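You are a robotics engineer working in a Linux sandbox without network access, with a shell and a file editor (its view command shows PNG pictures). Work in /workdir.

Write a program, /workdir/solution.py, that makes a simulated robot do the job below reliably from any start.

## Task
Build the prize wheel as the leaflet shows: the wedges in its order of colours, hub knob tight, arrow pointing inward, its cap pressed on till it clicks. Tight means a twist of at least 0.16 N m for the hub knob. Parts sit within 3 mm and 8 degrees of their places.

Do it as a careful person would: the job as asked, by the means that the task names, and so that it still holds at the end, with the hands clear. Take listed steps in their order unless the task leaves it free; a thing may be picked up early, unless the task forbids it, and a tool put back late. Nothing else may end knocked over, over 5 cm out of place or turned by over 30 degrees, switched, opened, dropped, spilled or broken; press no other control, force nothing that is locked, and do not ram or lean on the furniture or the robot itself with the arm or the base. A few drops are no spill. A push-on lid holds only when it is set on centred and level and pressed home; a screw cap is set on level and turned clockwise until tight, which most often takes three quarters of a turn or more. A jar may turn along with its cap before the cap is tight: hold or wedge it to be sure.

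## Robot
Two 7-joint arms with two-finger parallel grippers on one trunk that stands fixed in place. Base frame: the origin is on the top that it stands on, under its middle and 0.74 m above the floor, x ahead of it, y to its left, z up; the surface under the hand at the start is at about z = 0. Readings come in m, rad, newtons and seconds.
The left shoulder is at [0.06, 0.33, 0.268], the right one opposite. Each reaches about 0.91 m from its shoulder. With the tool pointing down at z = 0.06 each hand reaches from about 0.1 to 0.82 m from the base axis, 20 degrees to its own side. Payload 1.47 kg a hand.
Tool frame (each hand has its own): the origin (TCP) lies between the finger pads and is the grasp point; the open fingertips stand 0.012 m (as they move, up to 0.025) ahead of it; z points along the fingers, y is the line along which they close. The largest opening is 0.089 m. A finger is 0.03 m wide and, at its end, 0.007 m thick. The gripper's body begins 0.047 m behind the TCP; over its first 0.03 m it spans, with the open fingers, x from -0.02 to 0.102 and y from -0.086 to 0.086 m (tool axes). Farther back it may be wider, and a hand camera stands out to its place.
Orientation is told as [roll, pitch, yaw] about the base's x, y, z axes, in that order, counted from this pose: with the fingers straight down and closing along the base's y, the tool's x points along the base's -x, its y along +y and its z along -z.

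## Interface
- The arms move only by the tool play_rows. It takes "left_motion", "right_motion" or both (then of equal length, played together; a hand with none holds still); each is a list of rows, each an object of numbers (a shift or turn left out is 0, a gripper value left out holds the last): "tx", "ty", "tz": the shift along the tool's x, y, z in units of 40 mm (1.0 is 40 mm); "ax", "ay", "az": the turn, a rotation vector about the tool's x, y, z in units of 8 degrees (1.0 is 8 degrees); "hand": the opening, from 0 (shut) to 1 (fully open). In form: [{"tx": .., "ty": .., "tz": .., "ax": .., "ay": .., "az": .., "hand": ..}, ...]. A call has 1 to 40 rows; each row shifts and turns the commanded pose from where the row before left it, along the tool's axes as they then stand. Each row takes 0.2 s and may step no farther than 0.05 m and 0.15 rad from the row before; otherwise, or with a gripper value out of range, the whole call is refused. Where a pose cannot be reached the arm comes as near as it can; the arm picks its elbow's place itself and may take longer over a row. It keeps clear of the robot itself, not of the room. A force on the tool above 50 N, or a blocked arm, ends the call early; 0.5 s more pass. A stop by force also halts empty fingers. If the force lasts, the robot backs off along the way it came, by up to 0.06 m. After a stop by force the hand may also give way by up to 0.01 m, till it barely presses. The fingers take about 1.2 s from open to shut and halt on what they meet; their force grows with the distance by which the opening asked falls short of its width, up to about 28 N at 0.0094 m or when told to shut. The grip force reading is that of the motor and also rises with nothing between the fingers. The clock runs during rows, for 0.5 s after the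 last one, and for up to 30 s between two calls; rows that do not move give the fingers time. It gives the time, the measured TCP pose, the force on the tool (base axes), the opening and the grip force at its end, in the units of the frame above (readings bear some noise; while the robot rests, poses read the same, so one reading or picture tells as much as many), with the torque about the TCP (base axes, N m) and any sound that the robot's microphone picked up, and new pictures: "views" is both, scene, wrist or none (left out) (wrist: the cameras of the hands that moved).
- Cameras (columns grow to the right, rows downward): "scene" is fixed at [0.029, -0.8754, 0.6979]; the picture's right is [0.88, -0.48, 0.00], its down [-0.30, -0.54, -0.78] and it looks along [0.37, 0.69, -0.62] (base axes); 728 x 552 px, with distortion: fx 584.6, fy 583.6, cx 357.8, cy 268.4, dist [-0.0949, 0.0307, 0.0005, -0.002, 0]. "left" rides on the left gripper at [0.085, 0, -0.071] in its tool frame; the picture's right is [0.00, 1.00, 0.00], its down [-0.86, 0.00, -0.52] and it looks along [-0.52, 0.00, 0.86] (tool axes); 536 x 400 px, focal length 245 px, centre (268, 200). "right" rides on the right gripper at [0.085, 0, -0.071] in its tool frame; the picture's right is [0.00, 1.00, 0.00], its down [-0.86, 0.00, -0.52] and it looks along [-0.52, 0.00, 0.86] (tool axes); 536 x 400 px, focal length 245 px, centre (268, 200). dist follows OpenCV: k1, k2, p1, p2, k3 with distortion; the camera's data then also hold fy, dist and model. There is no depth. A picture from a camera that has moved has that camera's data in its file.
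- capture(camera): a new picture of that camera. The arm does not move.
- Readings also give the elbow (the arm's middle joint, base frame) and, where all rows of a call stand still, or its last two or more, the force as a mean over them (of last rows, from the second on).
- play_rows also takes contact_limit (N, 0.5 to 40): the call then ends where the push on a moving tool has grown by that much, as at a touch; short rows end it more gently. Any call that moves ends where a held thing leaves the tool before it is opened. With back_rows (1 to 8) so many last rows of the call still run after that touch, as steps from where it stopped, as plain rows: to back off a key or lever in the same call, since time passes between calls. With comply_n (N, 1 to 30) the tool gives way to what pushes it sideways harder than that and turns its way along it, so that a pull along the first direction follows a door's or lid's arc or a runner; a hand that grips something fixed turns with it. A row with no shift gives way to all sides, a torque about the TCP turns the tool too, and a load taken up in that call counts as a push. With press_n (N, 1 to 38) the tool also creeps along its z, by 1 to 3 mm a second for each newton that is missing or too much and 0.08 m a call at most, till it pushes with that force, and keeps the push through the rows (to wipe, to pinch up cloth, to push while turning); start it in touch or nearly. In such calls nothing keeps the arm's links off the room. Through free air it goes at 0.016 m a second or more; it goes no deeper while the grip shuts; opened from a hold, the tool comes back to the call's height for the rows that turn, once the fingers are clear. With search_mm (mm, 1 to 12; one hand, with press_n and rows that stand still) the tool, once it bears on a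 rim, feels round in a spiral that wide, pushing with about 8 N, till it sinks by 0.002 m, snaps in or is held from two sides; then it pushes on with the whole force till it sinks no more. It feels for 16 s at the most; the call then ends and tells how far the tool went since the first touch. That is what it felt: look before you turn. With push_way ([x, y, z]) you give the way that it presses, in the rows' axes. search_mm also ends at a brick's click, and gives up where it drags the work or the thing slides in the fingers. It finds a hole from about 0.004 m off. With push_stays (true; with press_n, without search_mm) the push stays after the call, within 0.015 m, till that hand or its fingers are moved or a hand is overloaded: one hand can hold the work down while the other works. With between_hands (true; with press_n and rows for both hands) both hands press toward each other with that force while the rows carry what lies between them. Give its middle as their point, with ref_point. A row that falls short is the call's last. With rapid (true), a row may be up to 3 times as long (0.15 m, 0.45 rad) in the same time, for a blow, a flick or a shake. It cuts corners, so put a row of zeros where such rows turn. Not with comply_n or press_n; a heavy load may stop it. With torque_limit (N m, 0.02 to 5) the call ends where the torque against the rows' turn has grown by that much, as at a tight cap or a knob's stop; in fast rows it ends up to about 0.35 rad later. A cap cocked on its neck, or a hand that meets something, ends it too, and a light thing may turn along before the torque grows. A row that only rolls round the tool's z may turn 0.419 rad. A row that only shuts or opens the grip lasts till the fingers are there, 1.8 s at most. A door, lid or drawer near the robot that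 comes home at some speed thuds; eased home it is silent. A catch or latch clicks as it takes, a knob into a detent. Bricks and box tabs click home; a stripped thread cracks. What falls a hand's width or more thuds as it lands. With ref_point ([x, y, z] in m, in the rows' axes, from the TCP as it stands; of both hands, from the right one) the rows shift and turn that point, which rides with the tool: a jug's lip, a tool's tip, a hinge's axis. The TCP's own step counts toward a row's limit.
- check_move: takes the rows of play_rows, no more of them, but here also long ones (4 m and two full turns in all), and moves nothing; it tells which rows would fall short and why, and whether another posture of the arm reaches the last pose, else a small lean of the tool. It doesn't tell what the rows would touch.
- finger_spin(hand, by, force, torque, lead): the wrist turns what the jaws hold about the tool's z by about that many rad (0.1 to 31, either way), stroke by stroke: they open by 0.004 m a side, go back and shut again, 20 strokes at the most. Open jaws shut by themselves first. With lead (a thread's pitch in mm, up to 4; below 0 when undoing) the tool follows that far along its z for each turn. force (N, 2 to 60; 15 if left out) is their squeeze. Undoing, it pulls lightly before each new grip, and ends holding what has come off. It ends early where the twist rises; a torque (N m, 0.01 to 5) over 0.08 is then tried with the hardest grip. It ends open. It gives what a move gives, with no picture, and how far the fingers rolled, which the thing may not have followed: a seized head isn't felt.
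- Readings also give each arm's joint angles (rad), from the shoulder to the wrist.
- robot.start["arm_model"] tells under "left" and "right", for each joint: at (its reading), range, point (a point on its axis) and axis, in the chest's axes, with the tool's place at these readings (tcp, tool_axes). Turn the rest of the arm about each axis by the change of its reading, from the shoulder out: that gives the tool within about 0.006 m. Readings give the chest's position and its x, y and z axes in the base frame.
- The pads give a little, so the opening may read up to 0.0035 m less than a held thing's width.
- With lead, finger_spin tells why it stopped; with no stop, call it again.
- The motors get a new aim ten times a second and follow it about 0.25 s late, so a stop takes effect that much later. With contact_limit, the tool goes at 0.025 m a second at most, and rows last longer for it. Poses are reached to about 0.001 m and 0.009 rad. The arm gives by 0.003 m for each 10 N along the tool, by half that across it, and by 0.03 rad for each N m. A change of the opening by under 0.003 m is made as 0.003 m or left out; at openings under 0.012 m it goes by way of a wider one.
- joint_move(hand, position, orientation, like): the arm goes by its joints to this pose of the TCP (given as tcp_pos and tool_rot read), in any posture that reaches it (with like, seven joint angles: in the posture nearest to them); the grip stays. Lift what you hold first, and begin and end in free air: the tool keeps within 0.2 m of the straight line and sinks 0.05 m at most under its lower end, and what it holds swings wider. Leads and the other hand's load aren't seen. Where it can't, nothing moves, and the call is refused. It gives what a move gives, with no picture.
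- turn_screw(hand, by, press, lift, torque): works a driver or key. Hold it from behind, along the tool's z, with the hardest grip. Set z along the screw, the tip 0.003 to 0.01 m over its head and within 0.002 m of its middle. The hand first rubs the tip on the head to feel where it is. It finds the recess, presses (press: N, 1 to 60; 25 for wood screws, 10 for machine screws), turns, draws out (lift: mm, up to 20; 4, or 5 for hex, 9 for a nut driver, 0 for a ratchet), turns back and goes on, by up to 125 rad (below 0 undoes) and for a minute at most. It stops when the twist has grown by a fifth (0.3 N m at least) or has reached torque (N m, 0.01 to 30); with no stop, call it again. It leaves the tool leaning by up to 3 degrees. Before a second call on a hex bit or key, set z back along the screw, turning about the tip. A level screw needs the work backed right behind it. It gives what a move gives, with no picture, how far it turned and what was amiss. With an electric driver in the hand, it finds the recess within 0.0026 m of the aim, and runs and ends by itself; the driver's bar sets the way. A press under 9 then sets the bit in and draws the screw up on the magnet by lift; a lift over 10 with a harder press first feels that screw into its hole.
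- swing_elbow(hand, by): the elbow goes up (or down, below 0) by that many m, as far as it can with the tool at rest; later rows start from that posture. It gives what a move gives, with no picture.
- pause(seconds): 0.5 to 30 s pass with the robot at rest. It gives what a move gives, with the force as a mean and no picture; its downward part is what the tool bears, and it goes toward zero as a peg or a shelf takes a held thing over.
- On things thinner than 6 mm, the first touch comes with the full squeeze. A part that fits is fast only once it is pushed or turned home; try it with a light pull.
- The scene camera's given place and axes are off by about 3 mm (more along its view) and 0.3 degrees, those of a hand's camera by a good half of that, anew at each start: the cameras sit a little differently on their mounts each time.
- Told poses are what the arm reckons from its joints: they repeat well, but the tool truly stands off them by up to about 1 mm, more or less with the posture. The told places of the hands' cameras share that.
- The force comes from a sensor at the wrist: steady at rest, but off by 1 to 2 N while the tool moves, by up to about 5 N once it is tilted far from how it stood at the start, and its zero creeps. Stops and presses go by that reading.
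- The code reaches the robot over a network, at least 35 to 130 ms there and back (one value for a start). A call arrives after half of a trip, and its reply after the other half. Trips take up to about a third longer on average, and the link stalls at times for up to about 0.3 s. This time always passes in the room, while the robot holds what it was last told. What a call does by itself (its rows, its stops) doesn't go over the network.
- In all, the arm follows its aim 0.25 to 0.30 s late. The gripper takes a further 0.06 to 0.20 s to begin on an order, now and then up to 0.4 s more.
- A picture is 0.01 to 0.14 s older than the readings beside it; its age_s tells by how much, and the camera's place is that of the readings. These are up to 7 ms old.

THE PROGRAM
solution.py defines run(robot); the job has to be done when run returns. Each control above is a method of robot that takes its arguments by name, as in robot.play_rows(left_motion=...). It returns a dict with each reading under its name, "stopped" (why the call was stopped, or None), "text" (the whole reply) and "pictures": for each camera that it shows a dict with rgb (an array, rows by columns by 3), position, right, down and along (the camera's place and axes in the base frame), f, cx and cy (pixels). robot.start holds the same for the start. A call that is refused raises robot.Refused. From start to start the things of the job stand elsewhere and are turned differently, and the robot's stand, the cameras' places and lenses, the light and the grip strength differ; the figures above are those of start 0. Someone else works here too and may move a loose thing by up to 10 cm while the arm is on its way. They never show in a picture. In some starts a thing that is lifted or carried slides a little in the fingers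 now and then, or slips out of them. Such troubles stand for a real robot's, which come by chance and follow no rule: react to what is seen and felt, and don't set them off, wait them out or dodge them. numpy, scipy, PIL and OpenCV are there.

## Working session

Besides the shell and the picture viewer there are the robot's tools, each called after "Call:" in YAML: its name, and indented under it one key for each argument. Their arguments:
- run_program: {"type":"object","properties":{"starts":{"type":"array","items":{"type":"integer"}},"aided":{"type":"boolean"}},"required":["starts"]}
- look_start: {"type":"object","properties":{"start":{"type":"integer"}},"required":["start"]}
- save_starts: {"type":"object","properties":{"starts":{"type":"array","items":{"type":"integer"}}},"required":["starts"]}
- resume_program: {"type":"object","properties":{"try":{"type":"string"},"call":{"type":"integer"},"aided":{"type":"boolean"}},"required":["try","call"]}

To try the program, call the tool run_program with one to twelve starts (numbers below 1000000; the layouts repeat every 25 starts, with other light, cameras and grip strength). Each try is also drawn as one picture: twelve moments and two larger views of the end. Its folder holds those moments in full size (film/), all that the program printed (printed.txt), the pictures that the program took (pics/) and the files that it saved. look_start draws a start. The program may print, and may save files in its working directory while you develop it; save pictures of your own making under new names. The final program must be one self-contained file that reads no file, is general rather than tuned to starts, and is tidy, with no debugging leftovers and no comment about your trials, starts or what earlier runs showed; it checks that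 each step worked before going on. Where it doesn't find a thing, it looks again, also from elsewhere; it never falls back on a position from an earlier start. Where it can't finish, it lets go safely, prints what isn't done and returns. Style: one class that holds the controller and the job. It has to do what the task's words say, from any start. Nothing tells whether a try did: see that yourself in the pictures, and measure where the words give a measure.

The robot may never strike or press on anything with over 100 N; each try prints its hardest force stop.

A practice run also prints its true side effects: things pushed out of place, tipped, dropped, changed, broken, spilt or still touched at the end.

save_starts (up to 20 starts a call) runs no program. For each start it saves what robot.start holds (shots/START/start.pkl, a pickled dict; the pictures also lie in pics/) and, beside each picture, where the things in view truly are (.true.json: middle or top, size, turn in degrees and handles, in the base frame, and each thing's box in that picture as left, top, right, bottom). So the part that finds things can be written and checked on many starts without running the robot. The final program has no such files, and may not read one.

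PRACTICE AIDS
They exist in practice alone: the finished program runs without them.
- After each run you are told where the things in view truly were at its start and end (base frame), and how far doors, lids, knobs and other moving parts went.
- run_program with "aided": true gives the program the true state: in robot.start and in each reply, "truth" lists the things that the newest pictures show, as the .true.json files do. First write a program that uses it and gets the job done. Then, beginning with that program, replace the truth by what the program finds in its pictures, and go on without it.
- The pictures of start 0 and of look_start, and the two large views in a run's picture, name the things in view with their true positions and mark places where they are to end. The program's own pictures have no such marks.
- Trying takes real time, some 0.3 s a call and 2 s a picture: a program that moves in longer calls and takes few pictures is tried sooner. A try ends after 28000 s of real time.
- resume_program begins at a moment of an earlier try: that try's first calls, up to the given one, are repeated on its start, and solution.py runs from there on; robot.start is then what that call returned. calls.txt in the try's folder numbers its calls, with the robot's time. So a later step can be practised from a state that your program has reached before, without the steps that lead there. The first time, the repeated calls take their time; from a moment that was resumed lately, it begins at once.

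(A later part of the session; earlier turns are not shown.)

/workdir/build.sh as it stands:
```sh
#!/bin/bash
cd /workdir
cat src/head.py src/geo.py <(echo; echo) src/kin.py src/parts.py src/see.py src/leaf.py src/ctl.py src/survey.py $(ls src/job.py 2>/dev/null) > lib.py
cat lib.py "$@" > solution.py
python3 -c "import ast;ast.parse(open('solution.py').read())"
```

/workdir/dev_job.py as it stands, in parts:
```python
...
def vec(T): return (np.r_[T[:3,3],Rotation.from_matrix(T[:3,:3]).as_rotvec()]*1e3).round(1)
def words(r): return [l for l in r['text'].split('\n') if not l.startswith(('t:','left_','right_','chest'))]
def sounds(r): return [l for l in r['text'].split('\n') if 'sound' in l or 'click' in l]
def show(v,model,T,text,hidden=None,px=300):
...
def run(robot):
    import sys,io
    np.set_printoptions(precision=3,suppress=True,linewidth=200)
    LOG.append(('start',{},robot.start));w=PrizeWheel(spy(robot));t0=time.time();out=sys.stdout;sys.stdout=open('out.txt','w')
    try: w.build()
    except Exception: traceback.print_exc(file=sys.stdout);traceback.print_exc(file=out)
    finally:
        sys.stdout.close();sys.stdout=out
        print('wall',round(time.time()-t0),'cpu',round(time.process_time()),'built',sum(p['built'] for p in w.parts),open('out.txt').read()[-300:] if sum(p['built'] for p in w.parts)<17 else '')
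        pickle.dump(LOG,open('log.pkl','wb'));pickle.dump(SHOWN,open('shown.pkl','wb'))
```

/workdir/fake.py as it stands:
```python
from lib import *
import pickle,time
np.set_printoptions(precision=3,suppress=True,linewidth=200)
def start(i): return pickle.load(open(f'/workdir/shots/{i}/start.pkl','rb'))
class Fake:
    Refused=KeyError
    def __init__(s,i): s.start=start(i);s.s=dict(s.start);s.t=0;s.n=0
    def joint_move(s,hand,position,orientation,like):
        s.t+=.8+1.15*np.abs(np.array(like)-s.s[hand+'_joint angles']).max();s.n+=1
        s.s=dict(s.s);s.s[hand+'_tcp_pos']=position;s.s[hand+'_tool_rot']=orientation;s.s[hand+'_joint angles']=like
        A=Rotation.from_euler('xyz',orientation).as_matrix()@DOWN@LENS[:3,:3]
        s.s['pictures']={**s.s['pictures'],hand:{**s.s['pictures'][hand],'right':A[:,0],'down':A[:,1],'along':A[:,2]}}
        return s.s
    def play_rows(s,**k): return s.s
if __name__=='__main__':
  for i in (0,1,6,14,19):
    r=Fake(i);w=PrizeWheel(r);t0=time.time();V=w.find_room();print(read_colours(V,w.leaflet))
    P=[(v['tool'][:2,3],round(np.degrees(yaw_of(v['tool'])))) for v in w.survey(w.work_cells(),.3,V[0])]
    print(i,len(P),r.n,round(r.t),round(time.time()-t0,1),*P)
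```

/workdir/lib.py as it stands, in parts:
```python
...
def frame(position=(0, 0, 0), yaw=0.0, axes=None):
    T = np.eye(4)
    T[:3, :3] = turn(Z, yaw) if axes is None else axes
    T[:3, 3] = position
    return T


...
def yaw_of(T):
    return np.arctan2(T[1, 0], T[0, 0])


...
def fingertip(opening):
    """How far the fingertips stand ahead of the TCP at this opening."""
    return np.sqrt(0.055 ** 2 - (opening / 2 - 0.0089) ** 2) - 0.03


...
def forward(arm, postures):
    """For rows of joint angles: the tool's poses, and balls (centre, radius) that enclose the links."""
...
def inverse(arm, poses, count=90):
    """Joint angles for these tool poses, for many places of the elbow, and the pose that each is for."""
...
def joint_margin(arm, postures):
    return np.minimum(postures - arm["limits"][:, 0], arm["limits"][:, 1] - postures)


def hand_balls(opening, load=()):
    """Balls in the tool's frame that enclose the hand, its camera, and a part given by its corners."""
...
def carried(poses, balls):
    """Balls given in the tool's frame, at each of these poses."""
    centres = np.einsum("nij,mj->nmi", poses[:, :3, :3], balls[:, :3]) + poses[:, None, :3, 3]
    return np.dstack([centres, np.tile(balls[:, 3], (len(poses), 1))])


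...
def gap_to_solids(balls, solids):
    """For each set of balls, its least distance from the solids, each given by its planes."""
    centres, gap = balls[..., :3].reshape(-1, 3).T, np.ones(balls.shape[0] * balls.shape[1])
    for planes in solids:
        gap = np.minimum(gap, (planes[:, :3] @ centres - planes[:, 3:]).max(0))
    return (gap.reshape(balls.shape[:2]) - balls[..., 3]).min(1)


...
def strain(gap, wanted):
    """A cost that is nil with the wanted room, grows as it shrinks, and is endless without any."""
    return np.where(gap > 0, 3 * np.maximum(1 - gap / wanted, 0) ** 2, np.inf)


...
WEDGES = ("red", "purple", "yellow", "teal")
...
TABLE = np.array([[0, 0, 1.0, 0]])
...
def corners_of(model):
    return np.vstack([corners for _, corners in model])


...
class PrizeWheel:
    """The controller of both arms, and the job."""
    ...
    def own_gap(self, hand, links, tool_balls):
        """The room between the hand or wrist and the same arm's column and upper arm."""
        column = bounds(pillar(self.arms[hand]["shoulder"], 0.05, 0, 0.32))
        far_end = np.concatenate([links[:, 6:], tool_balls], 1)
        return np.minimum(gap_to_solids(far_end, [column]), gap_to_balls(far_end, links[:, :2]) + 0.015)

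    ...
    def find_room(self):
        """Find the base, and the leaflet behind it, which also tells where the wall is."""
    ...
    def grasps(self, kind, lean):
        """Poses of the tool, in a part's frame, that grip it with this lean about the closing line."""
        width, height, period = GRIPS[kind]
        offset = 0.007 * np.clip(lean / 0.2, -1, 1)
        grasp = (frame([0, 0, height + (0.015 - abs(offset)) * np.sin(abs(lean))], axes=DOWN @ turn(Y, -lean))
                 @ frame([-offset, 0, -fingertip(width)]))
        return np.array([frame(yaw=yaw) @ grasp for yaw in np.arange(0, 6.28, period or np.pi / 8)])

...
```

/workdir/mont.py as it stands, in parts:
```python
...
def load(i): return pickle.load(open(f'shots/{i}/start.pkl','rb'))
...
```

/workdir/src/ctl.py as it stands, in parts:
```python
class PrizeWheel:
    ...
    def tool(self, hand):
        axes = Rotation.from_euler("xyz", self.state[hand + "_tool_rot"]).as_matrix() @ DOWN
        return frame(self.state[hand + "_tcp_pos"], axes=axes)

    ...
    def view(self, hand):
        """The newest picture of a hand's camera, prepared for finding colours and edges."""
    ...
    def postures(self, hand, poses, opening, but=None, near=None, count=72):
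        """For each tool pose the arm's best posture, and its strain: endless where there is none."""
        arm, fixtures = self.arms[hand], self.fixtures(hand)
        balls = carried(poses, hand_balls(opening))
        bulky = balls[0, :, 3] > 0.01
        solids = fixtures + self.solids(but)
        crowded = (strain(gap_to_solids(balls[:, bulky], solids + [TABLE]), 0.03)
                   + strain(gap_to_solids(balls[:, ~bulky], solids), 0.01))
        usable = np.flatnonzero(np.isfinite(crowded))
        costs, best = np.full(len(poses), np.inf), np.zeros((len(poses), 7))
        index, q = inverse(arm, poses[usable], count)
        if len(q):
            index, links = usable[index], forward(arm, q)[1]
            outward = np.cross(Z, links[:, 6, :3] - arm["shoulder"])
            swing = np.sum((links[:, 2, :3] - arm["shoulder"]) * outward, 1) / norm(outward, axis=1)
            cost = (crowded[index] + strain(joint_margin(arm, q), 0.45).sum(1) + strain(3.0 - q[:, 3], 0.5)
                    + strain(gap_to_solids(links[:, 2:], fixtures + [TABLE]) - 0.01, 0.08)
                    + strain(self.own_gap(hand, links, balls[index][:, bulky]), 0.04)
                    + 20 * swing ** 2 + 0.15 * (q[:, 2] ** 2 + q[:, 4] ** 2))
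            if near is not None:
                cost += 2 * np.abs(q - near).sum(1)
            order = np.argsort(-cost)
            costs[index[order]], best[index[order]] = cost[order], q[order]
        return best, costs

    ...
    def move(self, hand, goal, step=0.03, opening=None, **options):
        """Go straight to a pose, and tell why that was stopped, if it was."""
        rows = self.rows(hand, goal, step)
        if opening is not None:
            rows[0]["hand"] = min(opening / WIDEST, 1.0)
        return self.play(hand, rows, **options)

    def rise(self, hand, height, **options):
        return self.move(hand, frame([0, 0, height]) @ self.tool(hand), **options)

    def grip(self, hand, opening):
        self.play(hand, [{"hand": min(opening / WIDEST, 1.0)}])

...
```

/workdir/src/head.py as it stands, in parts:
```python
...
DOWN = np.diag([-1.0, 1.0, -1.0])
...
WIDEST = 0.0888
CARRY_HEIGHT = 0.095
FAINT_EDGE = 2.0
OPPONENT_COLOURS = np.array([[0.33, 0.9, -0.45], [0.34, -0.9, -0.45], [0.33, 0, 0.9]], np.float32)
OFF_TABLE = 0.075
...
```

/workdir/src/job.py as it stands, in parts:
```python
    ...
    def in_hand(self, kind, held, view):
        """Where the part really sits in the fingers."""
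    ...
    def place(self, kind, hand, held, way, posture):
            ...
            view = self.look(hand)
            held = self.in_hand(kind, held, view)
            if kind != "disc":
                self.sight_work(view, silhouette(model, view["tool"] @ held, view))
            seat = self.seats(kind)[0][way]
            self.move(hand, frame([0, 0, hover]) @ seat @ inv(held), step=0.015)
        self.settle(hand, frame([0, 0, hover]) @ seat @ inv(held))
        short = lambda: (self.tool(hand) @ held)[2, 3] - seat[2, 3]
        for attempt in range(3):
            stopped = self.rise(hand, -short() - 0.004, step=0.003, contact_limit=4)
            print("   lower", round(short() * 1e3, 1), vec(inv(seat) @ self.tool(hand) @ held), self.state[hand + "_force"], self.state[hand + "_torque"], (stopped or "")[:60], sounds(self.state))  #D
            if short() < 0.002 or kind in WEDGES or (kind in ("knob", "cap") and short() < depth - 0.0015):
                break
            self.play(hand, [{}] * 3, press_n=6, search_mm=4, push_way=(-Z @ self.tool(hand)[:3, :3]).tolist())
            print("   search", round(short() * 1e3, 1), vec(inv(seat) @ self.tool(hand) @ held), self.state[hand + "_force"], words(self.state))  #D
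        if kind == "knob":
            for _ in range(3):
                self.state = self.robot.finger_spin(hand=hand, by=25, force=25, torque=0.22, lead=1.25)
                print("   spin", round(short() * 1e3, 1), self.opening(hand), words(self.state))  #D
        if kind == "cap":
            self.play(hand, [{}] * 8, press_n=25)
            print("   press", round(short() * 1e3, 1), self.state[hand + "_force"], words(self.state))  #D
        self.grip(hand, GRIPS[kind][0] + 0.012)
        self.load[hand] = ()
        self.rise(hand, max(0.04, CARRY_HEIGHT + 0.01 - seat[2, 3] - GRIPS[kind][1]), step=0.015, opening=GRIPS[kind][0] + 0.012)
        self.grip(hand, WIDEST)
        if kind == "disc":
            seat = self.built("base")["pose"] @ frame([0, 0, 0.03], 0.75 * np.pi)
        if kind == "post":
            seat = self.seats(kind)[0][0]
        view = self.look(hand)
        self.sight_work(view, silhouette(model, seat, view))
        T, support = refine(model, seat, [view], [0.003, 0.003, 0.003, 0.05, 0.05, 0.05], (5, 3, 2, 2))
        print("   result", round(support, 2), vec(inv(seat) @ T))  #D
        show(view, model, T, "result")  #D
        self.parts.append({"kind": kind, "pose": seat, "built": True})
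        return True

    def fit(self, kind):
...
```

View /workdir/tmp/a.png

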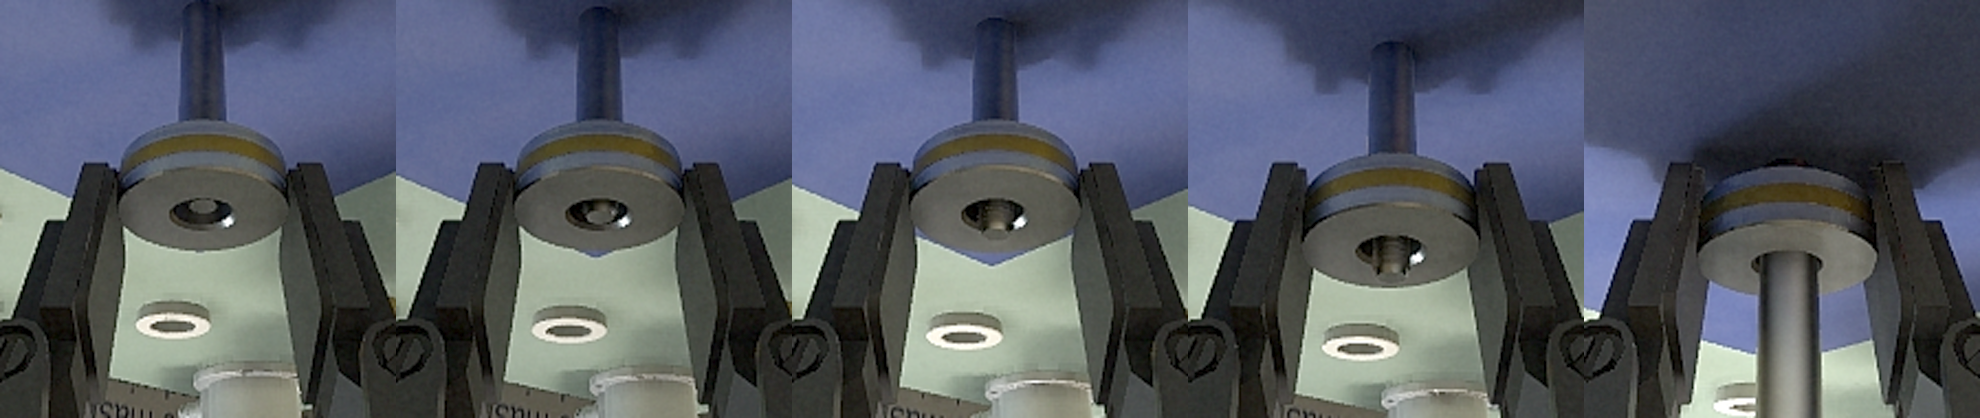

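```bash
cd /workdir && cat > t9.py <<'EOF'
from fake import *
r=Fake(3);w=PrizeWheel(r);V=w.find_room();hand='right';arm=w.arms[hand]
print(arm['limits'],arm['links'],arm['shoulder'])
for rad in (.14,.17,.2,.23,.26,.3,.4,.6,.68,.72):
  for lean in (0,-.3,.3):
    G=w.grasps('bearing',lean);P=frame(arm['shoulder']*[1,1,0]+[rad,0,0])@G
    idx,q=inverse(arm,P,72)
    if not len(q): print(rad,lean,'none');continue
    links=forward(arm,q)[1];balls=carried(P,hand_balls(.058));bulky=balls[0,:,3]>.01
    outward = np.cross(Z, links[:, 6, :3] - arm["shoulder"])
    swing = np.sum((links[:, 2, :3] - arm["shoulder"]) * outward, 1) / norm(outward, axis=1)
    C=np.c_[strain(joint_margin(arm,q),.45).sum(1),strain(w.own_gap(hand,links,balls[idx][:,bulky]),.04),20*swing**2,.15*(q[:,2]**2+q[:,4]**2),strain(gap_to_solids(balls[idx][:,bulky],[TABLE]),.03)]
    k=C.sum(1).argmin();print(rad,lean,C[k].round(2),q[k].round(2),'ok grasps',len(set(idx[C.sum(1)<C.sum(1)[k]+1])))
EOF
python3 t9.py
```

```text
[[-3.054  3.054]
 [-2.025  2.059]
 [-3.054  3.054]
 [-0.052  3.159]
 [-3.054  3.054]
 [-1.658  3.107]
 [-3.054  3.054]] [[ 0.053  0.     0.293]
 [-0.078 -0.     0.342]
 [-0.076 -0.     0.247]] [ 0.06  -0.33   0.268]
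0.14 0 none
0.14 -0.3 [2.09 1.63 0.58 0.25 0.  ] [-0.74 -0.73  1.04  3.08  0.77  1.01  2.62] ok grasps 1
0.14 0.3 [2.24 0.01 0.39 0.18 0.  ] [ 0.63 -0.64 -0.9   3.1  -0.65  0.94  0.44] ok grasps 5
0.17 0 none
0.17 -0.3 [1.14 0.   0.49 0.27 0.  ] [-0.91 -0.62  1.14  2.99  0.73  0.94  2.62] ok grasps 5
0.17 0.3 [1.53 0.   0.   0.   0.  ] [ 0.   -0.34  0.    3.03  0.    0.76  0.  ] ok grasps 5
0.2 0 [2.2  0.07 0.93 0.46 0.  ] [-0.8  -0.87  1.26  3.09  1.22  0.89  2.01] ok grasps 16
0.2 -0.3 [0.77 0.   0.14 0.14 0.  ] [ 0.72 -0.36 -0.93  2.94 -0.31  0.75 -2.62] ok grasps 7
0.2 0.3 [0.73 0.   0.   0.   0.  ] [ 0.   -0.23  0.    2.93  0.    0.74  0.  ] ok grasps 7
0.23 0 [1.79 0.   0.14 0.17 0.  ] [-0.57 -0.4   0.8   3.06  0.68  0.47 -1.22] ok grasps 16
0.23 -0.3 [0.48 0.   0.02 0.04 0.  ] [ 0.34 -0.19 -0.5   2.89  0.14  0.67 -2.62] ok grasps 9
0.23 0.3 [0.22 0.   0.   0.   0.  ] [ 0.   -0.13  0.    2.83  0.    0.74  0.  ] ok grasps 7
0.26 0 [1.17 0.   0.   0.   0.  ] [ 0.   -0.21  0.    2.99 -0.    0.36  2.36] ok grasps 16
0.26 -0.3 [0.1  0.   0.01 0.11 0.  ] [-0.69 -0.11  0.83  2.79 -0.16  0.67  2.62] ok grasps 9
0.26 0.3 [0.01 0.   0.   0.   0.  ] [ 0.   -0.04  0.    2.73  0.    0.75  0.  ] ok grasps 9
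0.3 0 [0.32 0.   0.   0.   0.  ] [ 0.   -0.08  0.    2.86 -0.    0.37  2.36] ok grasps 16
0.3 -0.3 [0.15 0.   0.   0.02 0.  ] [ 0.02  0.04 -0.12  2.65  0.3   0.71 -2.71] ok grasps 16
0.3 0.3 [0. 0. 0. 0. 0.] [-0.    0.07  0.    2.59  0.    0.78  0.  ] ok grasps 15
0.4 0 [0. 0. 0. 0. 0.] [0.   0.18 0.   2.51 0.   0.45 0.  ] ok grasps 16
0.4 -0.3 [0.   0.   0.   0.01 0.  ] [-0.19  0.29  0.1   2.29  0.23  0.81 -2.62] ok grasps 16
0.4 0.3 [0. 0. 0. 0. 0.] [0.   0.33 0.   2.22 0.   0.89 0.  ] ok grasps 16
0.6 0 [0. 0. 0. 0. 0.] [0.   0.69 0.   1.67 0.   0.79 0.79] ok grasps 16
0.6 -0.3 [0. 0. 0. 0. 0.] [0.   0.57 0.   2.   0.   0.28 0.  ] ok grasps 16
0.6 0.3 [0. 0. 0. 0. 0.] [0.   0.94 0.   1.17 0.   1.33 0.  ] ok grasps 16
0.68 0 [0. 0. 0. 0. 0.] [0.   0.98 0.   1.15 0.   1.01 0.79] ok grasps 16
0.68 -0.3 [0. 0. 0. 0. 0.] [0.   0.78 0.   1.61 0.   0.45 0.  ] ok grasps 11
0.68 0.3 [0.   0.   0.   0.01 0.  ] [ 0.14  1.17 -0.13  0.8  -0.15  1.32 -1.05] ok grasps 11
0.72 0 [0. 0. 0. 0. 0.] [0.   1.25 0.   0.64 0.   1.24 0.  ] ok grasps 15
0.72 -0.3 [0. 0. 0. 0. 0.] [0.   0.91 0.   1.37 0.   0.56 0.  ] ok grasps 9
0.72 0.3 [0. 0. 0. 0. 0.] [ 0.07  0.93 -0.06  1.33 -0.13  0.62 -2.62] ok grasps 9
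```

```bash
cd /workdir && python3 - <<'EOF'
s=open('src/ctl.py').read()
s=s.replace("strain(joint_margin(arm, q), 0.45).sum(1) + strain(3.0 - q[:, 3], 0.5)","strain(joint_margin(arm, q), JOINT_ROOM).sum(1) + strain(q[:, 3] - 0.42, 0.4)")
open('src/ctl.py','w').write(s)
s=open('src/head.py').read()
s=s.replace("CARRY_HEIGHT = 0.095\n","CARRY_HEIGHT = 0.095\nJOINT_ROOM = np.array([0.4, 0.4, 0.4, 0.16, 0.4, 0.4, 0.4])\n")
open('src/head.py','w').write(s)
s=open('src/job.py').read()
a=s.index("        for attempt in range(3):\n            stopped = self.rise(hand, -short()");b=s.index('        if kind == "knob":\n            for _ in range(3)')
s=s[:a]+'''        stopped = self.rise(hand, -short() - 0.004, step=0.003, contact_limit=4 if kind in WEDGES + ("knob",) else 10, views="wrist")
        print("   lower", round(short() * 1e3, 1), vec(inv(seat) @ self.tool(hand) @ held), self.state[hand + "_force"], self.state[hand + "_torque"], (stopped or "")[:60], words(self.state)[1:])  #D
        stands = short()
        self.in_hand(kind, held, self.view(hand))
'''+s[b:]
s=s.replace('''        self.load[hand] = ()
        self.rise(hand, max(0.04''','''        self.load[hand] = ()
        if kind in ("bearing", "disc", "ring", "spacer") and stands > 0.002:
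            top, gap = corners_of(model)[:, 2].max(), 0.04 if kind == "ring" else 0.017
            over = seat @ frame([0, 0, top + stands + 0.005 + fingertip(gap)], yaw_of(self.tool(hand) @ frame(axes=DOWN)) - yaw_of(seat)) @ frame(axes=DOWN)
            self.rise(hand, top + 0.008, step=0.01)
            self.grip(hand, gap)
            self.move(hand, over, step=0.005, contact_limit=5)
            tips = lambda: self.tool(hand)[2, 3] - fingertip(gap) - top - seat[2, 3]
            self.rise(hand, -tips() - 0.012, step=0.004, contact_limit=40, views="wrist")
            print("   push", round(tips() * 1e3, 1), self.state[hand + "_force"], self.state[hand + "_torque"], words(self.state))  #D
            if tips() > 0.002:
                raise RuntimeError("not home")
        self.rise(hand, max(0.04''')
s=s.replace('''        self.parts.append({"kind": kind, "pose": seat, "built": True})
        return True''','''        self.parts.append({"kind": kind, "pose": seat, "built": True})
        pickle.dump({k: v for k, v in vars(self).items() if k not in ("robot", "state", "finger_views")}, open(f"self{len(LOG) - 1}.pkl", "wb"))  #D
        return support > 0.35''')
open('src/job.py','w').write(s)
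EOF
./build.sh dev_job.py
```

```text
(no output)
```

Call:
run_program:
  starts: [3]

```text
start 3: the program ran to its end; ended at 54 s after 32 calls; force stops 0; side effects: pw base is still touched; pw bearing is still touched; picture: runs/010_start3/film.png
truly, at the start (base frame, m): wheel base middle [0.381, 0.086, 0.042], turned -89.0 degrees; thrust bearing middle [0.276, -0.453, 0.006], turned -124.0 degrees; wheel disc middle [0.444, -0.2, 0.015], turned -80.0 degrees; teal wedge middle [0.287, 0.276, 0.013], turned 17.0 degrees; yellow wedge middle [0.272, 0.475, 0.013], turned -88.0 degrees; purple wedge middle [0.621, 0.379, 0.013], turned -6.0 degrees; red wedge middle [0.412, 0.383, 0.013], turned 111.0 degrees; teal wedge middle [0.556, 0.533, 0.013], turned 96.0 degrees; yellow wedge middle [0.173, 0.092, 0.013], turned -115.0 degrees; purple wedge middle [0.149, 0.249, 0.013], turned -90.0 degrees; red wedge middle [0.393, 0.514, 0.013], turned -15.0 degrees; keeper ring middle [0.142, -0.133, 0.006], turned 84.0 degrees; brass spacer middle [0.264, -0.221, 0.005], turned -56.0 degrees; pointer post middle [0.428, 0.263, 0.037], turned -74.0 degrees; pointer arrow middle [0.457, -0.404, 0.005], turned -57.0 degrees; hub knob middle [0.61, -0.381, 0.014], turned -161.0 degrees
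truly, at the end (base frame, m): wheel base middle [0.381, 0.086, 0.042], turned -89.0 degrees; thrust bearing middle [0.381, 0.086, 0.026], turned -33.0 degrees; wheel disc middle [0.444, -0.2, 0.015], turned -80.0 degrees; teal wedge middle [0.287, 0.276, 0.013], turned 17.0 degrees; yellow wedge middle [0.272, 0.475, 0.013], turned -88.0 degrees; purple wedge middle [0.621, 0.379, 0.013], turned -6.0 degrees; red wedge middle [0.412, 0.383, 0.013], turned 111.0 degrees; teal wedge middle [0.556, 0.533, 0.013], turned 96.0 degrees; yellow wedge middle [0.173, 0.092, 0.013], turned -115.0 degrees; purple wedge middle [0.149, 0.249, 0.013], turned -90.0 degrees; red wedge middle [0.393, 0.514, 0.013], turned -15.0 degrees; keeper ring middle [0.142, -0.133, 0.006], turned 84.0 degrees; brass spacer middle [0.264, -0.221, 0.005], turned -56.0 degrees; pointer post middle [0.428, 0.263, 0.037], turned -74.0 degrees; hub knob middle [0.61, -0.381, 0.014], turned -161.0 degrees; leaflet middle [0.683, 0.08, 0.133], turned -90.0 degrees
Traceback (most recent call last):
  File "solution.py", line 1234, in run
    try: w.build()
         ~~~~~~~^^
  File "solution.py", line 1197, in build
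    if not self.fit(kind):
           ~~~~~~~~^^^^^^
  File "solution.py", line 1192, in fit
    return self.place(kind, hand, held, way, place)
           ~~~~~~~~~~^^^^^^^^^^^^^^^^^^^^^^^^^^^^^^
  File "solution.py", line 1170, in place
    raise RuntimeError("not home")
RuntimeError: not home
wall 107 cpu 7 built 1 ld
    if not self.fit(kind):
           ~~~~~~~~^^^^^^
  File "solution.py", line 1192, in fit
    return self.place(kind, hand, held, way, place)
           ~~~~~~~~~~^^^^^^^^^^^^^^^^^^^^^^^^^^^^^^
  File "solution.py", line 1170, in place
    raise RuntimeError("not home")
RuntimeError: not home
```

```bash
cd /workdir && tail -n +3 runs/010*/out.txt | cut -c1-300 | head -20; python3 -c "
import cv2,glob,numpy as np
f=sorted(glob.glob('runs/010_start3/pics/*right.png'))
ims=[cv2.resize(cv2.imread(x)[130:340,158:378],None,fx=2.2,fy=2.2,interpolation=cv2.INTER_CUBIC) for x in f[-4:]]
cv2.imwrite('tmp/a.png',(255*(np.hstack(ims)/255.)**.7).astype(np.uint8))"
```

```text
t=16.9 bearing right 3.34 [-0.45 -0.26 -0.09  3.03 -0.06  0.37  0.7 ] [ 0.87  0.45  0.04  2.02 -0.03  0.68  0.52] lean 0.0
   seen [(np.float64(0.8), array([ 0.7,  1. , -0.1]))]
   at grasp 0.76 [ 275.9 -451.7   -1.1   -0.     0.    -0. ] [ 1.   0.7 -1.2  0.  -0.  -0.5]
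   settle 2 [-0.61 -0.01 -1.06]
   width 0.0379 27.5 [0.0, 0.1, 0.3]
   in hand 0.67 [-0.1  0.1 -0.1 -0.1 -0.1  0. ] 0.79 [ -0.    0.2  -0.2 -18.6   9.4   0. ]
   work base 0.89 [ 0.4 -1.6 -0.4 -2.   1.4  2.7]
   in hand 0.59 [ 0.1 -0.1 -0.   0.1  0.1 -0. ] 0.75 [-0.1  0.4 -0.6 24.8  7.   0. ]
   work base 0.88 [ 0.1 -0.   0.2 -1.3  0.5 -0.1]
   settle 3 [ 0.   -0.21  0.63]
   lower 49.6 [ 0.3  0.1 49.6 -2.2 -0.8 -5.5] [-0.1, 0.1, 0.6] [0.0, -0.01, -0.01] stopped in row 9 (right hand): the force on the tool changed ["stopped in row 9 (right hand): the force on the tool changed by as much as was asked; the commanded pose now lies on the row's line, as far along as the t
   in hand 0.59 [-0.1  0.1  0.   0.1  0.1 -0. ] 0.78 [-0.2  0.5 -0.4 26.7 14.1  0. ]
   push 2.6 [-5.9, -6.3, 27.0] [-0.26, 0.22, -0.01] ["right joints allow a turn about the tool's z of: [3.142, -4.189]"]
Traceback (most recent call last):
  File "solution.py", line 1234, in run
    try: w.build()
         ~~~~~~~^^
  File "solution.py", line 1197, in build
    if not self.fit(kind):
           ~~~~~~~~^^^^^^
```

View /workdir/tmp/a.png

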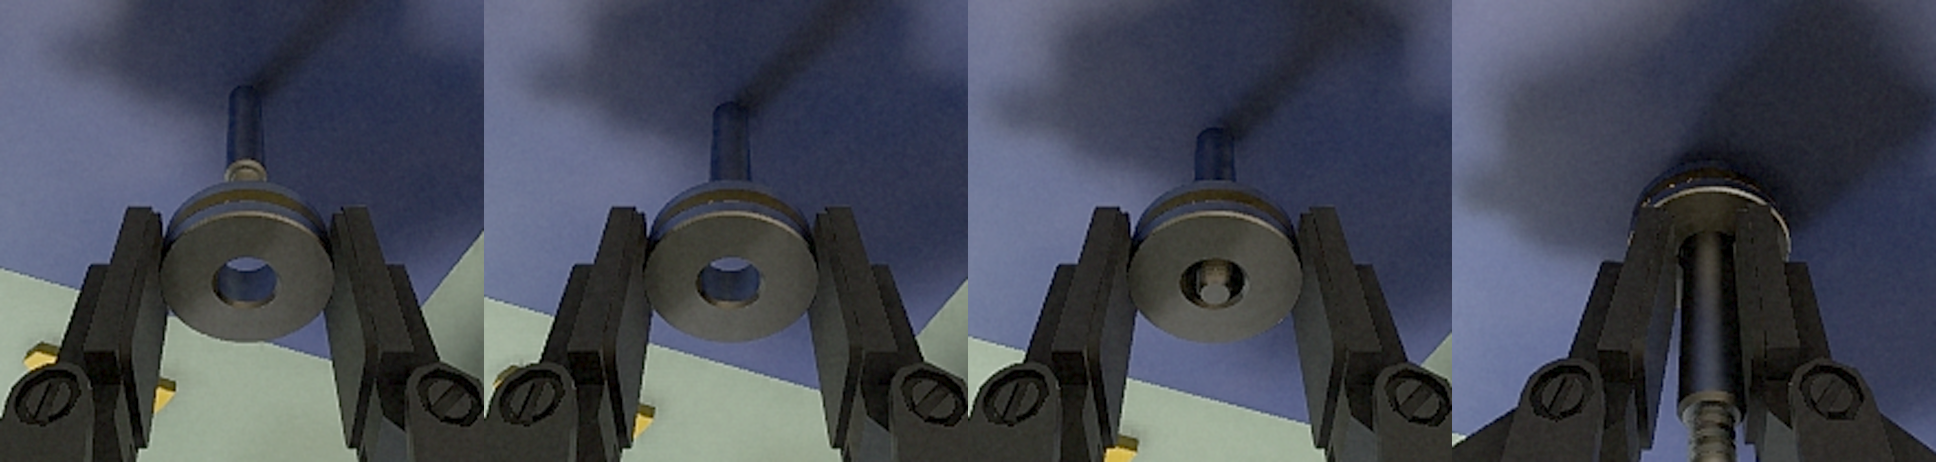

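```bash
cd /workdir && python3 - <<'EOF'
s=open('src/job.py').read()
s=s.replace("0.04 if kind == \"ring\" else 0.017","0.042 if kind == \"ring\" else 0.02")
a=s.index("            self.rise(hand, -tips() - 0.012");b=s.index('            if tips() > 0.002:')
s=s[:a]+'''            for _ in range(6):
                goal = frame([0, 0, max(tips() - 0.024, -0.012) - stands - 0.005]) @ over
                stopped = self.move(hand, goal, step=0.005, contact_limit=float(np.clip(40 - self.state[hand + "_force"][2], 3, 40)), views="wrist")
                print("   push", round(tips() * 1e3, 1), ((self.tool(hand) - goal)[:2, 3] * 1e3).round(1), self.state[hand + "_force"], self.state[hand + "_torque"], bool(stopped), sounds(self.state))  #D
                if stopped:
                    break
'''+s[b:].replace("tips() > 0.002","tips() > 0.003")
open('src/job.py','w').write(s)
s=open('dev_job.py').read()
s=s.replace("if 'sound' in l or 'click' in l","if 'heard' in l").replace("traceback.print_exc(file=sys.stdout);traceback.print_exc(file=out)","traceback.print_exc(file=sys.stdout)").replace("[-300:]","[-150:]")
s=s.replace("('t:','left_','right_','chest'))","('t:','left_','right_','chest','right joints','left joints','stopped in row'))")
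open('dev_job.py','w').write(s)
EOF
./build.sh dev_job.py
```

```text
(no output)
```

Call:
run_program:
  starts: [3,0]

```text
start 3: the program ran to its end; ended at 53 s after 32 calls; force stops 0; side effects: none; picture: runs/011_start3/film.png
truly, at the start (base frame, m): wheel base middle [0.381, 0.086, 0.042], turned -89.0 degrees; thrust bearing middle [0.276, -0.453, 0.006], turned -124.0 degrees; wheel disc middle [0.444, -0.2, 0.015], turned -80.0 degrees; teal wedge middle [0.287, 0.276, 0.013], turned 17.0 degrees; yellow wedge middle [0.272, 0.475, 0.013], turned -88.0 degrees; purple wedge middle [0.621, 0.379, 0.013], turned -6.0 degrees; red wedge middle [0.412, 0.383, 0.013], turned 111.0 degrees; teal wedge middle [0.556, 0.533, 0.013], turned 96.0 degrees; yellow wedge middle [0.173, 0.092, 0.013], turned -115.0 degrees; purple wedge middle [0.149, 0.249, 0.013], turned -90.0 degrees; red wedge middle [0.393, 0.514, 0.013], turned -15.0 degrees; keeper ring middle [0.142, -0.133, 0.006], turned 84.0 degrees; brass spacer middle [0.264, -0.221, 0.005], turned -56.0 degrees; pointer post middle [0.428, 0.263, 0.037], turned -74.0 degrees; pointer arrow middle [0.457, -0.404, 0.005], turned -57.0 degrees; hub knob middle [0.61, -0.381, 0.014], turned -161.0 degrees
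truly, at the end (base frame, m): wheel base middle [0.381, 0.086, 0.042], turned -89.0 degrees; thrust bearing middle [0.381, 0.085, 0.061], turned -78.0 degrees; wheel disc middle [0.444, -0.2, 0.015], turned -80.0 degrees; teal wedge middle [0.287, 0.276, 0.013], turned 17.0 degrees; yellow wedge middle [0.272, 0.475, 0.013], turned -88.0 degrees; purple wedge middle [0.621, 0.379, 0.013], turned -6.0 degrees; red wedge middle [0.412, 0.383, 0.013], turned 111.0 degrees; teal wedge middle [0.556, 0.533, 0.013], turned 96.0 degrees; yellow wedge middle [0.173, 0.092, 0.013], turned -115.0 degrees; purple wedge middle [0.149, 0.249, 0.013], turned -90.0 degrees; red wedge middle [0.393, 0.514, 0.013], turned -15.0 degrees; keeper ring middle [0.142, -0.133, 0.006], turned 84.0 degrees; brass spacer middle [0.264, -0.221, 0.005], turned -56.0 degrees; pointer post middle [0.428, 0.263, 0.037], turned -74.0 degrees; hub knob middle [0.61, -0.381, 0.014], turned -161.0 degrees; leaflet middle [0.683, 0.08, 0.133], turned -90.0 degrees
wall 99 cpu 9 built 1          ~~~~~~~~~~^^^^^^^^^^^^^^^^^^^^^^^^^^^^^^
  File "solution.py", line 1174, in place
    raise RuntimeError("not home")
RuntimeError: not home

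start 0: the program ran to its end; ended at 53 s after 31 calls; force stops 0; side effects: none; picture: runs/011_start0/film.png
truly, at the start (base frame, m): wheel base middle [0.414, -0.045, 0.042], turned -78.0 degrees; thrust bearing middle [0.422, -0.3, 0.006], turned 61.0 degrees; wheel disc middle [0.59, -0.381, 0.015], turned 79.0 degrees; teal wedge middle [0.378, 0.171, 0.013], turned -76.0 degrees; yellow wedge middle [0.177, 0.492, 0.013], turned -154.0 degrees; purple wedge middle [0.544, 0.268, 0.013], turned 179.0 degrees; red wedge middle [0.273, 0.298, 0.013], turned -6.0 degrees; teal wedge middle [0.535, 0.374, 0.013], turned 165.0 degrees; yellow wedge middle [0.156, 0.169, 0.013], turned 11.0 degrees; purple wedge middle [0.411, 0.297, 0.013], turned -162.0 degrees; red wedge middle [0.368, 0.504, 0.013], turned -98.0 degrees; keeper ring middle [0.155, -0.19, 0.006], turned 153.0 degrees; brass spacer middle [0.321, -0.236, 0.005], turned 4.0 degrees; pointer post middle [0.486, 0.157, 0.037], turned -58.0 degrees; pointer arrow middle [0.404, -0.533, 0.005], turned -116.0 degrees; hub knob middle [0.231, -0.299, 0.014], turned 12.0 degrees
truly, at the end (base frame, m): wheel base middle [0.414, -0.045, 0.042], turned -78.0 degrees; thrust bearing middle [0.414, -0.045, 0.063], turned 119.0 degrees; wheel disc middle [0.59, -0.381, 0.015], turned 79.0 degrees; teal wedge middle [0.378, 0.171, 0.013], turned -76.0 degrees; yellow wedge middle [0.177, 0.492, 0.013], turned -154.0 degrees; purple wedge middle [0.544, 0.268, 0.013], turned 179.0 degrees; red wedge middle [0.273, 0.298, 0.013], turned -6.0 degrees; teal wedge middle [0.535, 0.374, 0.013], turned 165.0 degrees; yellow wedge middle [0.156, 0.169, 0.013], turned 11.0 degrees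; purple wedge middle [0.411, 0.297, 0.013], turned -162.0 degrees; red wedge middle [0.368, 0.504, 0.013], turned -98.0 degrees; keeper ring middle [0.155, -0.19, 0.006], turned 153.0 degrees; brass spacer middle [0.321, -0.236, 0.005], turned 4.0 degrees; pointer post middle [0.486, 0.157, 0.037], turned -58.0 degrees; pointer arrow middle [0.404, -0.533, 0.005], turned -116.0 degrees; hub knob middle [0.231, -0.299, 0.014], turned 12.0 degrees
wall 98 cpu 12 built 1          ~~~~~~~~~~^^^^^^^^^^^^^^^^^^^^^^^^^^^^^^
  File "solution.py", line 1174, in place
    raise RuntimeError("not home")
RuntimeError: not home
```

```bash
cd /workdir && for r in runs/011*; do grep -E "lower|push|settle" $r/out.txt | cut -c1-200; done; python3 - <<'EOF'
import pickle
L=pickle.load(open('/workdir/runs/011_start0/log.pkl','rb'))
for n,k,r in L[-3:]: print(n,{a:(len(b) if isinstance(b,list) else b) for a,b in k.items()},r['t'],r['stopped'],r['right_tcp_pos'],r['right_force'])
EOF
```

```text
   settle 1 [0.04 0.27 0.26]
   settle 0 [ 0.09 -0.01  0.05]
   lower 50.8 [ 0.6 -0.4 50.8  3.   1.3  2.1] [-0.4, -0.1, 0.4] [0.03, -0.04, 0.01] stopped in row 8 (right hand): the force on the tool changed []
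   push 41.1 [2.2 0.5] [-2.8, -3.1, 16.5] [-0.14, 0.11, -0.03] False []
   push 40.1 [0.5 1.8] [-0.1, 0.1, -0.3] [0.01, -0.01, 0.0] True []
   settle 1 [0.2  0.02 0.05]
   settle 3 [-0.44 -0.45 -0.43]
   lower 49.2 [ 0.2  0.5 49.2 -1.6  2.1 -1.5] [0.1, 0.0, 0.6] [0.05, -0.01, 0.0] stopped in row 9 (right hand): the force on the tool changed []
   push 43.9 [1.4 2.4] [-5.2, -4.9, 23.8] [-0.22, 0.19, -0.01] False []
   push 39.2 [0.6 0.7] [-0.7, -0.6, -0.6] [-0.01, 0.0, 0.0] True []
play_rows {'right_motion': 1, 'contact_limit': 5} 49.6 None [0.4139, -0.0453, 0.1105] [-0.2, -0.1, -0.2]
play_rows {'right_motion': 5, 'contact_limit': 40.0, 'views': 'wrist'} 51.9 None [0.416, -0.045, 0.0957] [-2.8, -3.1, 16.5]
play_rows {'right_motion': 5, 'contact_limit': 23.5, 'views': 'wrist'} 52.9 stopped in row 2 (right hand): the held thing left the tool; the commanded pose is now the measured one [0.4143, -0.0437, 0.0947] [-0.1, 0.1, -0.3]
```

```bash
cd /workdir && python3 - <<'EOF'
s=open('src/job.py').read()
s=s.replace("""            for _ in range(6):
                goal = frame([0, 0, max(tips() - 0.024, -0.012) - stands - 0.005]) @ over""","""            for _ in range(10):
                goal = frame([0, 0, max(tips() - 0.03, -0.025) - stands - 0.005]) @ over""")
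s=s.replace("""bool(stopped), sounds(self.state))  #D
                if stopped:""","""(stopped or "")[30:70], sounds(self.state))  #D
                if stopped and "force" in stopped:""")
open('src/job.py','w').write(s)
EOF
./build.sh dev_job.py
```

```text
(no output)
```

Call:
run_program:
  starts: [3,0]

```text
start 3: the program ran to its end; ended at 369 s after 257 calls; force stops 0; side effects: pw keeper is still touched; picture: runs/012_start3/film.png
truly, at the start (base frame, m): wheel base middle [0.381, 0.086, 0.042], turned -89.0 degrees; thrust bearing middle [0.276, -0.453, 0.006], turned -124.0 degrees; wheel disc middle [0.444, -0.2, 0.015], turned -80.0 degrees; teal wedge middle [0.287, 0.276, 0.013], turned 17.0 degrees; yellow wedge middle [0.272, 0.475, 0.013], turned -88.0 degrees; purple wedge middle [0.621, 0.379, 0.013], turned -6.0 degrees; red wedge middle [0.412, 0.383, 0.013], turned 111.0 degrees; teal wedge middle [0.556, 0.533, 0.013], turned 96.0 degrees; yellow wedge middle [0.173, 0.092, 0.013], turned -115.0 degrees; purple wedge middle [0.149, 0.249, 0.013], turned -90.0 degrees; red wedge middle [0.393, 0.514, 0.013], turned -15.0 degrees; keeper ring middle [0.142, -0.133, 0.006], turned 84.0 degrees; brass spacer middle [0.264, -0.221, 0.005], turned -56.0 degrees; pointer post middle [0.428, 0.263, 0.037], turned -74.0 degrees; pointer arrow middle [0.457, -0.404, 0.005], turned -57.0 degrees; hub knob middle [0.61, -0.381, 0.014], turned -161.0 degrees
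truly, at the end (base frame, m): wheel base middle [0.381, 0.086, 0.042], turned -89.0 degrees; wheel disc middle [0.381, 0.086, 0.047], turned -39.0 degrees; teal wedge middle [0.375, 0.147, 0.051], turned 95.0 degrees; yellow wedge middle [0.428, 0.048, 0.051], turned -39.0 degrees; purple wedge middle [0.321, 0.08, 0.051], turned -174.0 degrees; red wedge middle [0.342, 0.038, 0.051], turned -129.0 degrees; teal wedge middle [0.387, 0.025, 0.051], turned -84.0 degrees; yellow wedge middle [0.335, 0.124, 0.051], turned 141.0 degrees; purple wedge middle [0.44, 0.092, 0.051], turned 6.0 degrees; red wedge middle [0.42, 0.134, 0.051], turned 51.0 degrees; keeper ring middle [0.381, 0.086, 0.052], turned 155.0 degrees; brass spacer middle [0.264, -0.221, 0.005], turned -56.0 degrees; pointer post middle [0.428, 0.263, 0.037], turned -74.0 degrees; hub knob middle [0.61, -0.381, 0.014], turned -161.0 degrees; leaflet middle [0.683, 0.08, 0.133], turned -90.0 degrees; filter cartridge middle [0.284, 0.9, 0.018], turned 180.0 degrees
wall 750 cpu 21 built 11          ~~~~~~~~~~^^^^^^^^^^^^^^^^^^^^^^^^^^^^^^
  File "solution.py", line 1174, in place
    raise RuntimeError("not home")
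RuntimeError: not home

start 0: the program ran to its end; ended at 386 s after 267 calls; force stops 0; side effects: pw keeper is still touched; picture: runs/012_start0/film.png
truly, at the start (base frame, m): wheel base middle [0.414, -0.045, 0.042], turned -78.0 degrees; thrust bearing middle [0.422, -0.3, 0.006], turned 61.0 degrees; wheel disc middle [0.59, -0.381, 0.015], turned 79.0 degrees; teal wedge middle [0.378, 0.171, 0.013], turned -76.0 degrees; yellow wedge middle [0.177, 0.492, 0.013], turned -154.0 degrees; purple wedge middle [0.544, 0.268, 0.013], turned 179.0 degrees; red wedge middle [0.273, 0.298, 0.013], turned -6.0 degrees; teal wedge middle [0.535, 0.374, 0.013], turned 165.0 degrees; yellow wedge middle [0.156, 0.169, 0.013], turned 11.0 degrees; purple wedge middle [0.411, 0.297, 0.013], turned -162.0 degrees; red wedge middle [0.368, 0.504, 0.013], turned -98.0 degrees; keeper ring middle [0.155, -0.19, 0.006], turned 153.0 degrees; brass spacer middle [0.321, -0.236, 0.005], turned 4.0 degrees; pointer post middle [0.486, 0.157, 0.037], turned -58.0 degrees; pointer arrow middle [0.404, -0.533, 0.005], turned -116.0 degrees; hub knob middle [0.231, -0.299, 0.014], turned 12.0 degrees
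truly, at the end (base frame, m): wheel base middle [0.414, -0.045, 0.042], turned -78.0 degrees; wheel disc middle [0.414, -0.045, 0.047], turned 108.0 degrees; teal wedge middle [0.433, -0.102, 0.051], turned -72.0 degrees; yellow wedge middle [0.469, -0.072, 0.051], turned -26.0 degrees; purple wedge middle [0.471, -0.026, 0.051], turned 18.0 degrees; red wedge middle [0.387, -0.099, 0.051], turned -117.0 degrees; teal wedge middle [0.395, 0.015, 0.06], turned 105.0 degrees; yellow wedge middle [0.371, -0.005, 0.058], turned 149.0 degrees; purple wedge middle [0.357, -0.053, 0.055], turned -166.0 degrees; red wedge middle [0.442, 0.01, 0.051], turned 63.0 degrees; keeper ring middle [0.415, -0.046, 0.059], turned -152.0 degrees; brass spacer middle [0.321, -0.236, 0.005], turned 4.0 degrees; pointer arrow middle [0.404, -0.533, 0.005], turned -116.0 degrees; hub knob middle [0.231, -0.299, 0.014], turned 12.0 degrees; pointer cap middle [0.456, -0.579, 0.008], turned 88.0 degrees; leaflet middle [0.67, -0.029, 0.133], turned -90.0 degrees
wall 804 cpu 23 built 11          ~~~~~~~~~~^^^^^^^^^^^^^^^^^^^^^^^^^^^^^^
  File "solution.py", line 1174, in place
    raise RuntimeError("not home")
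RuntimeError: not home
```

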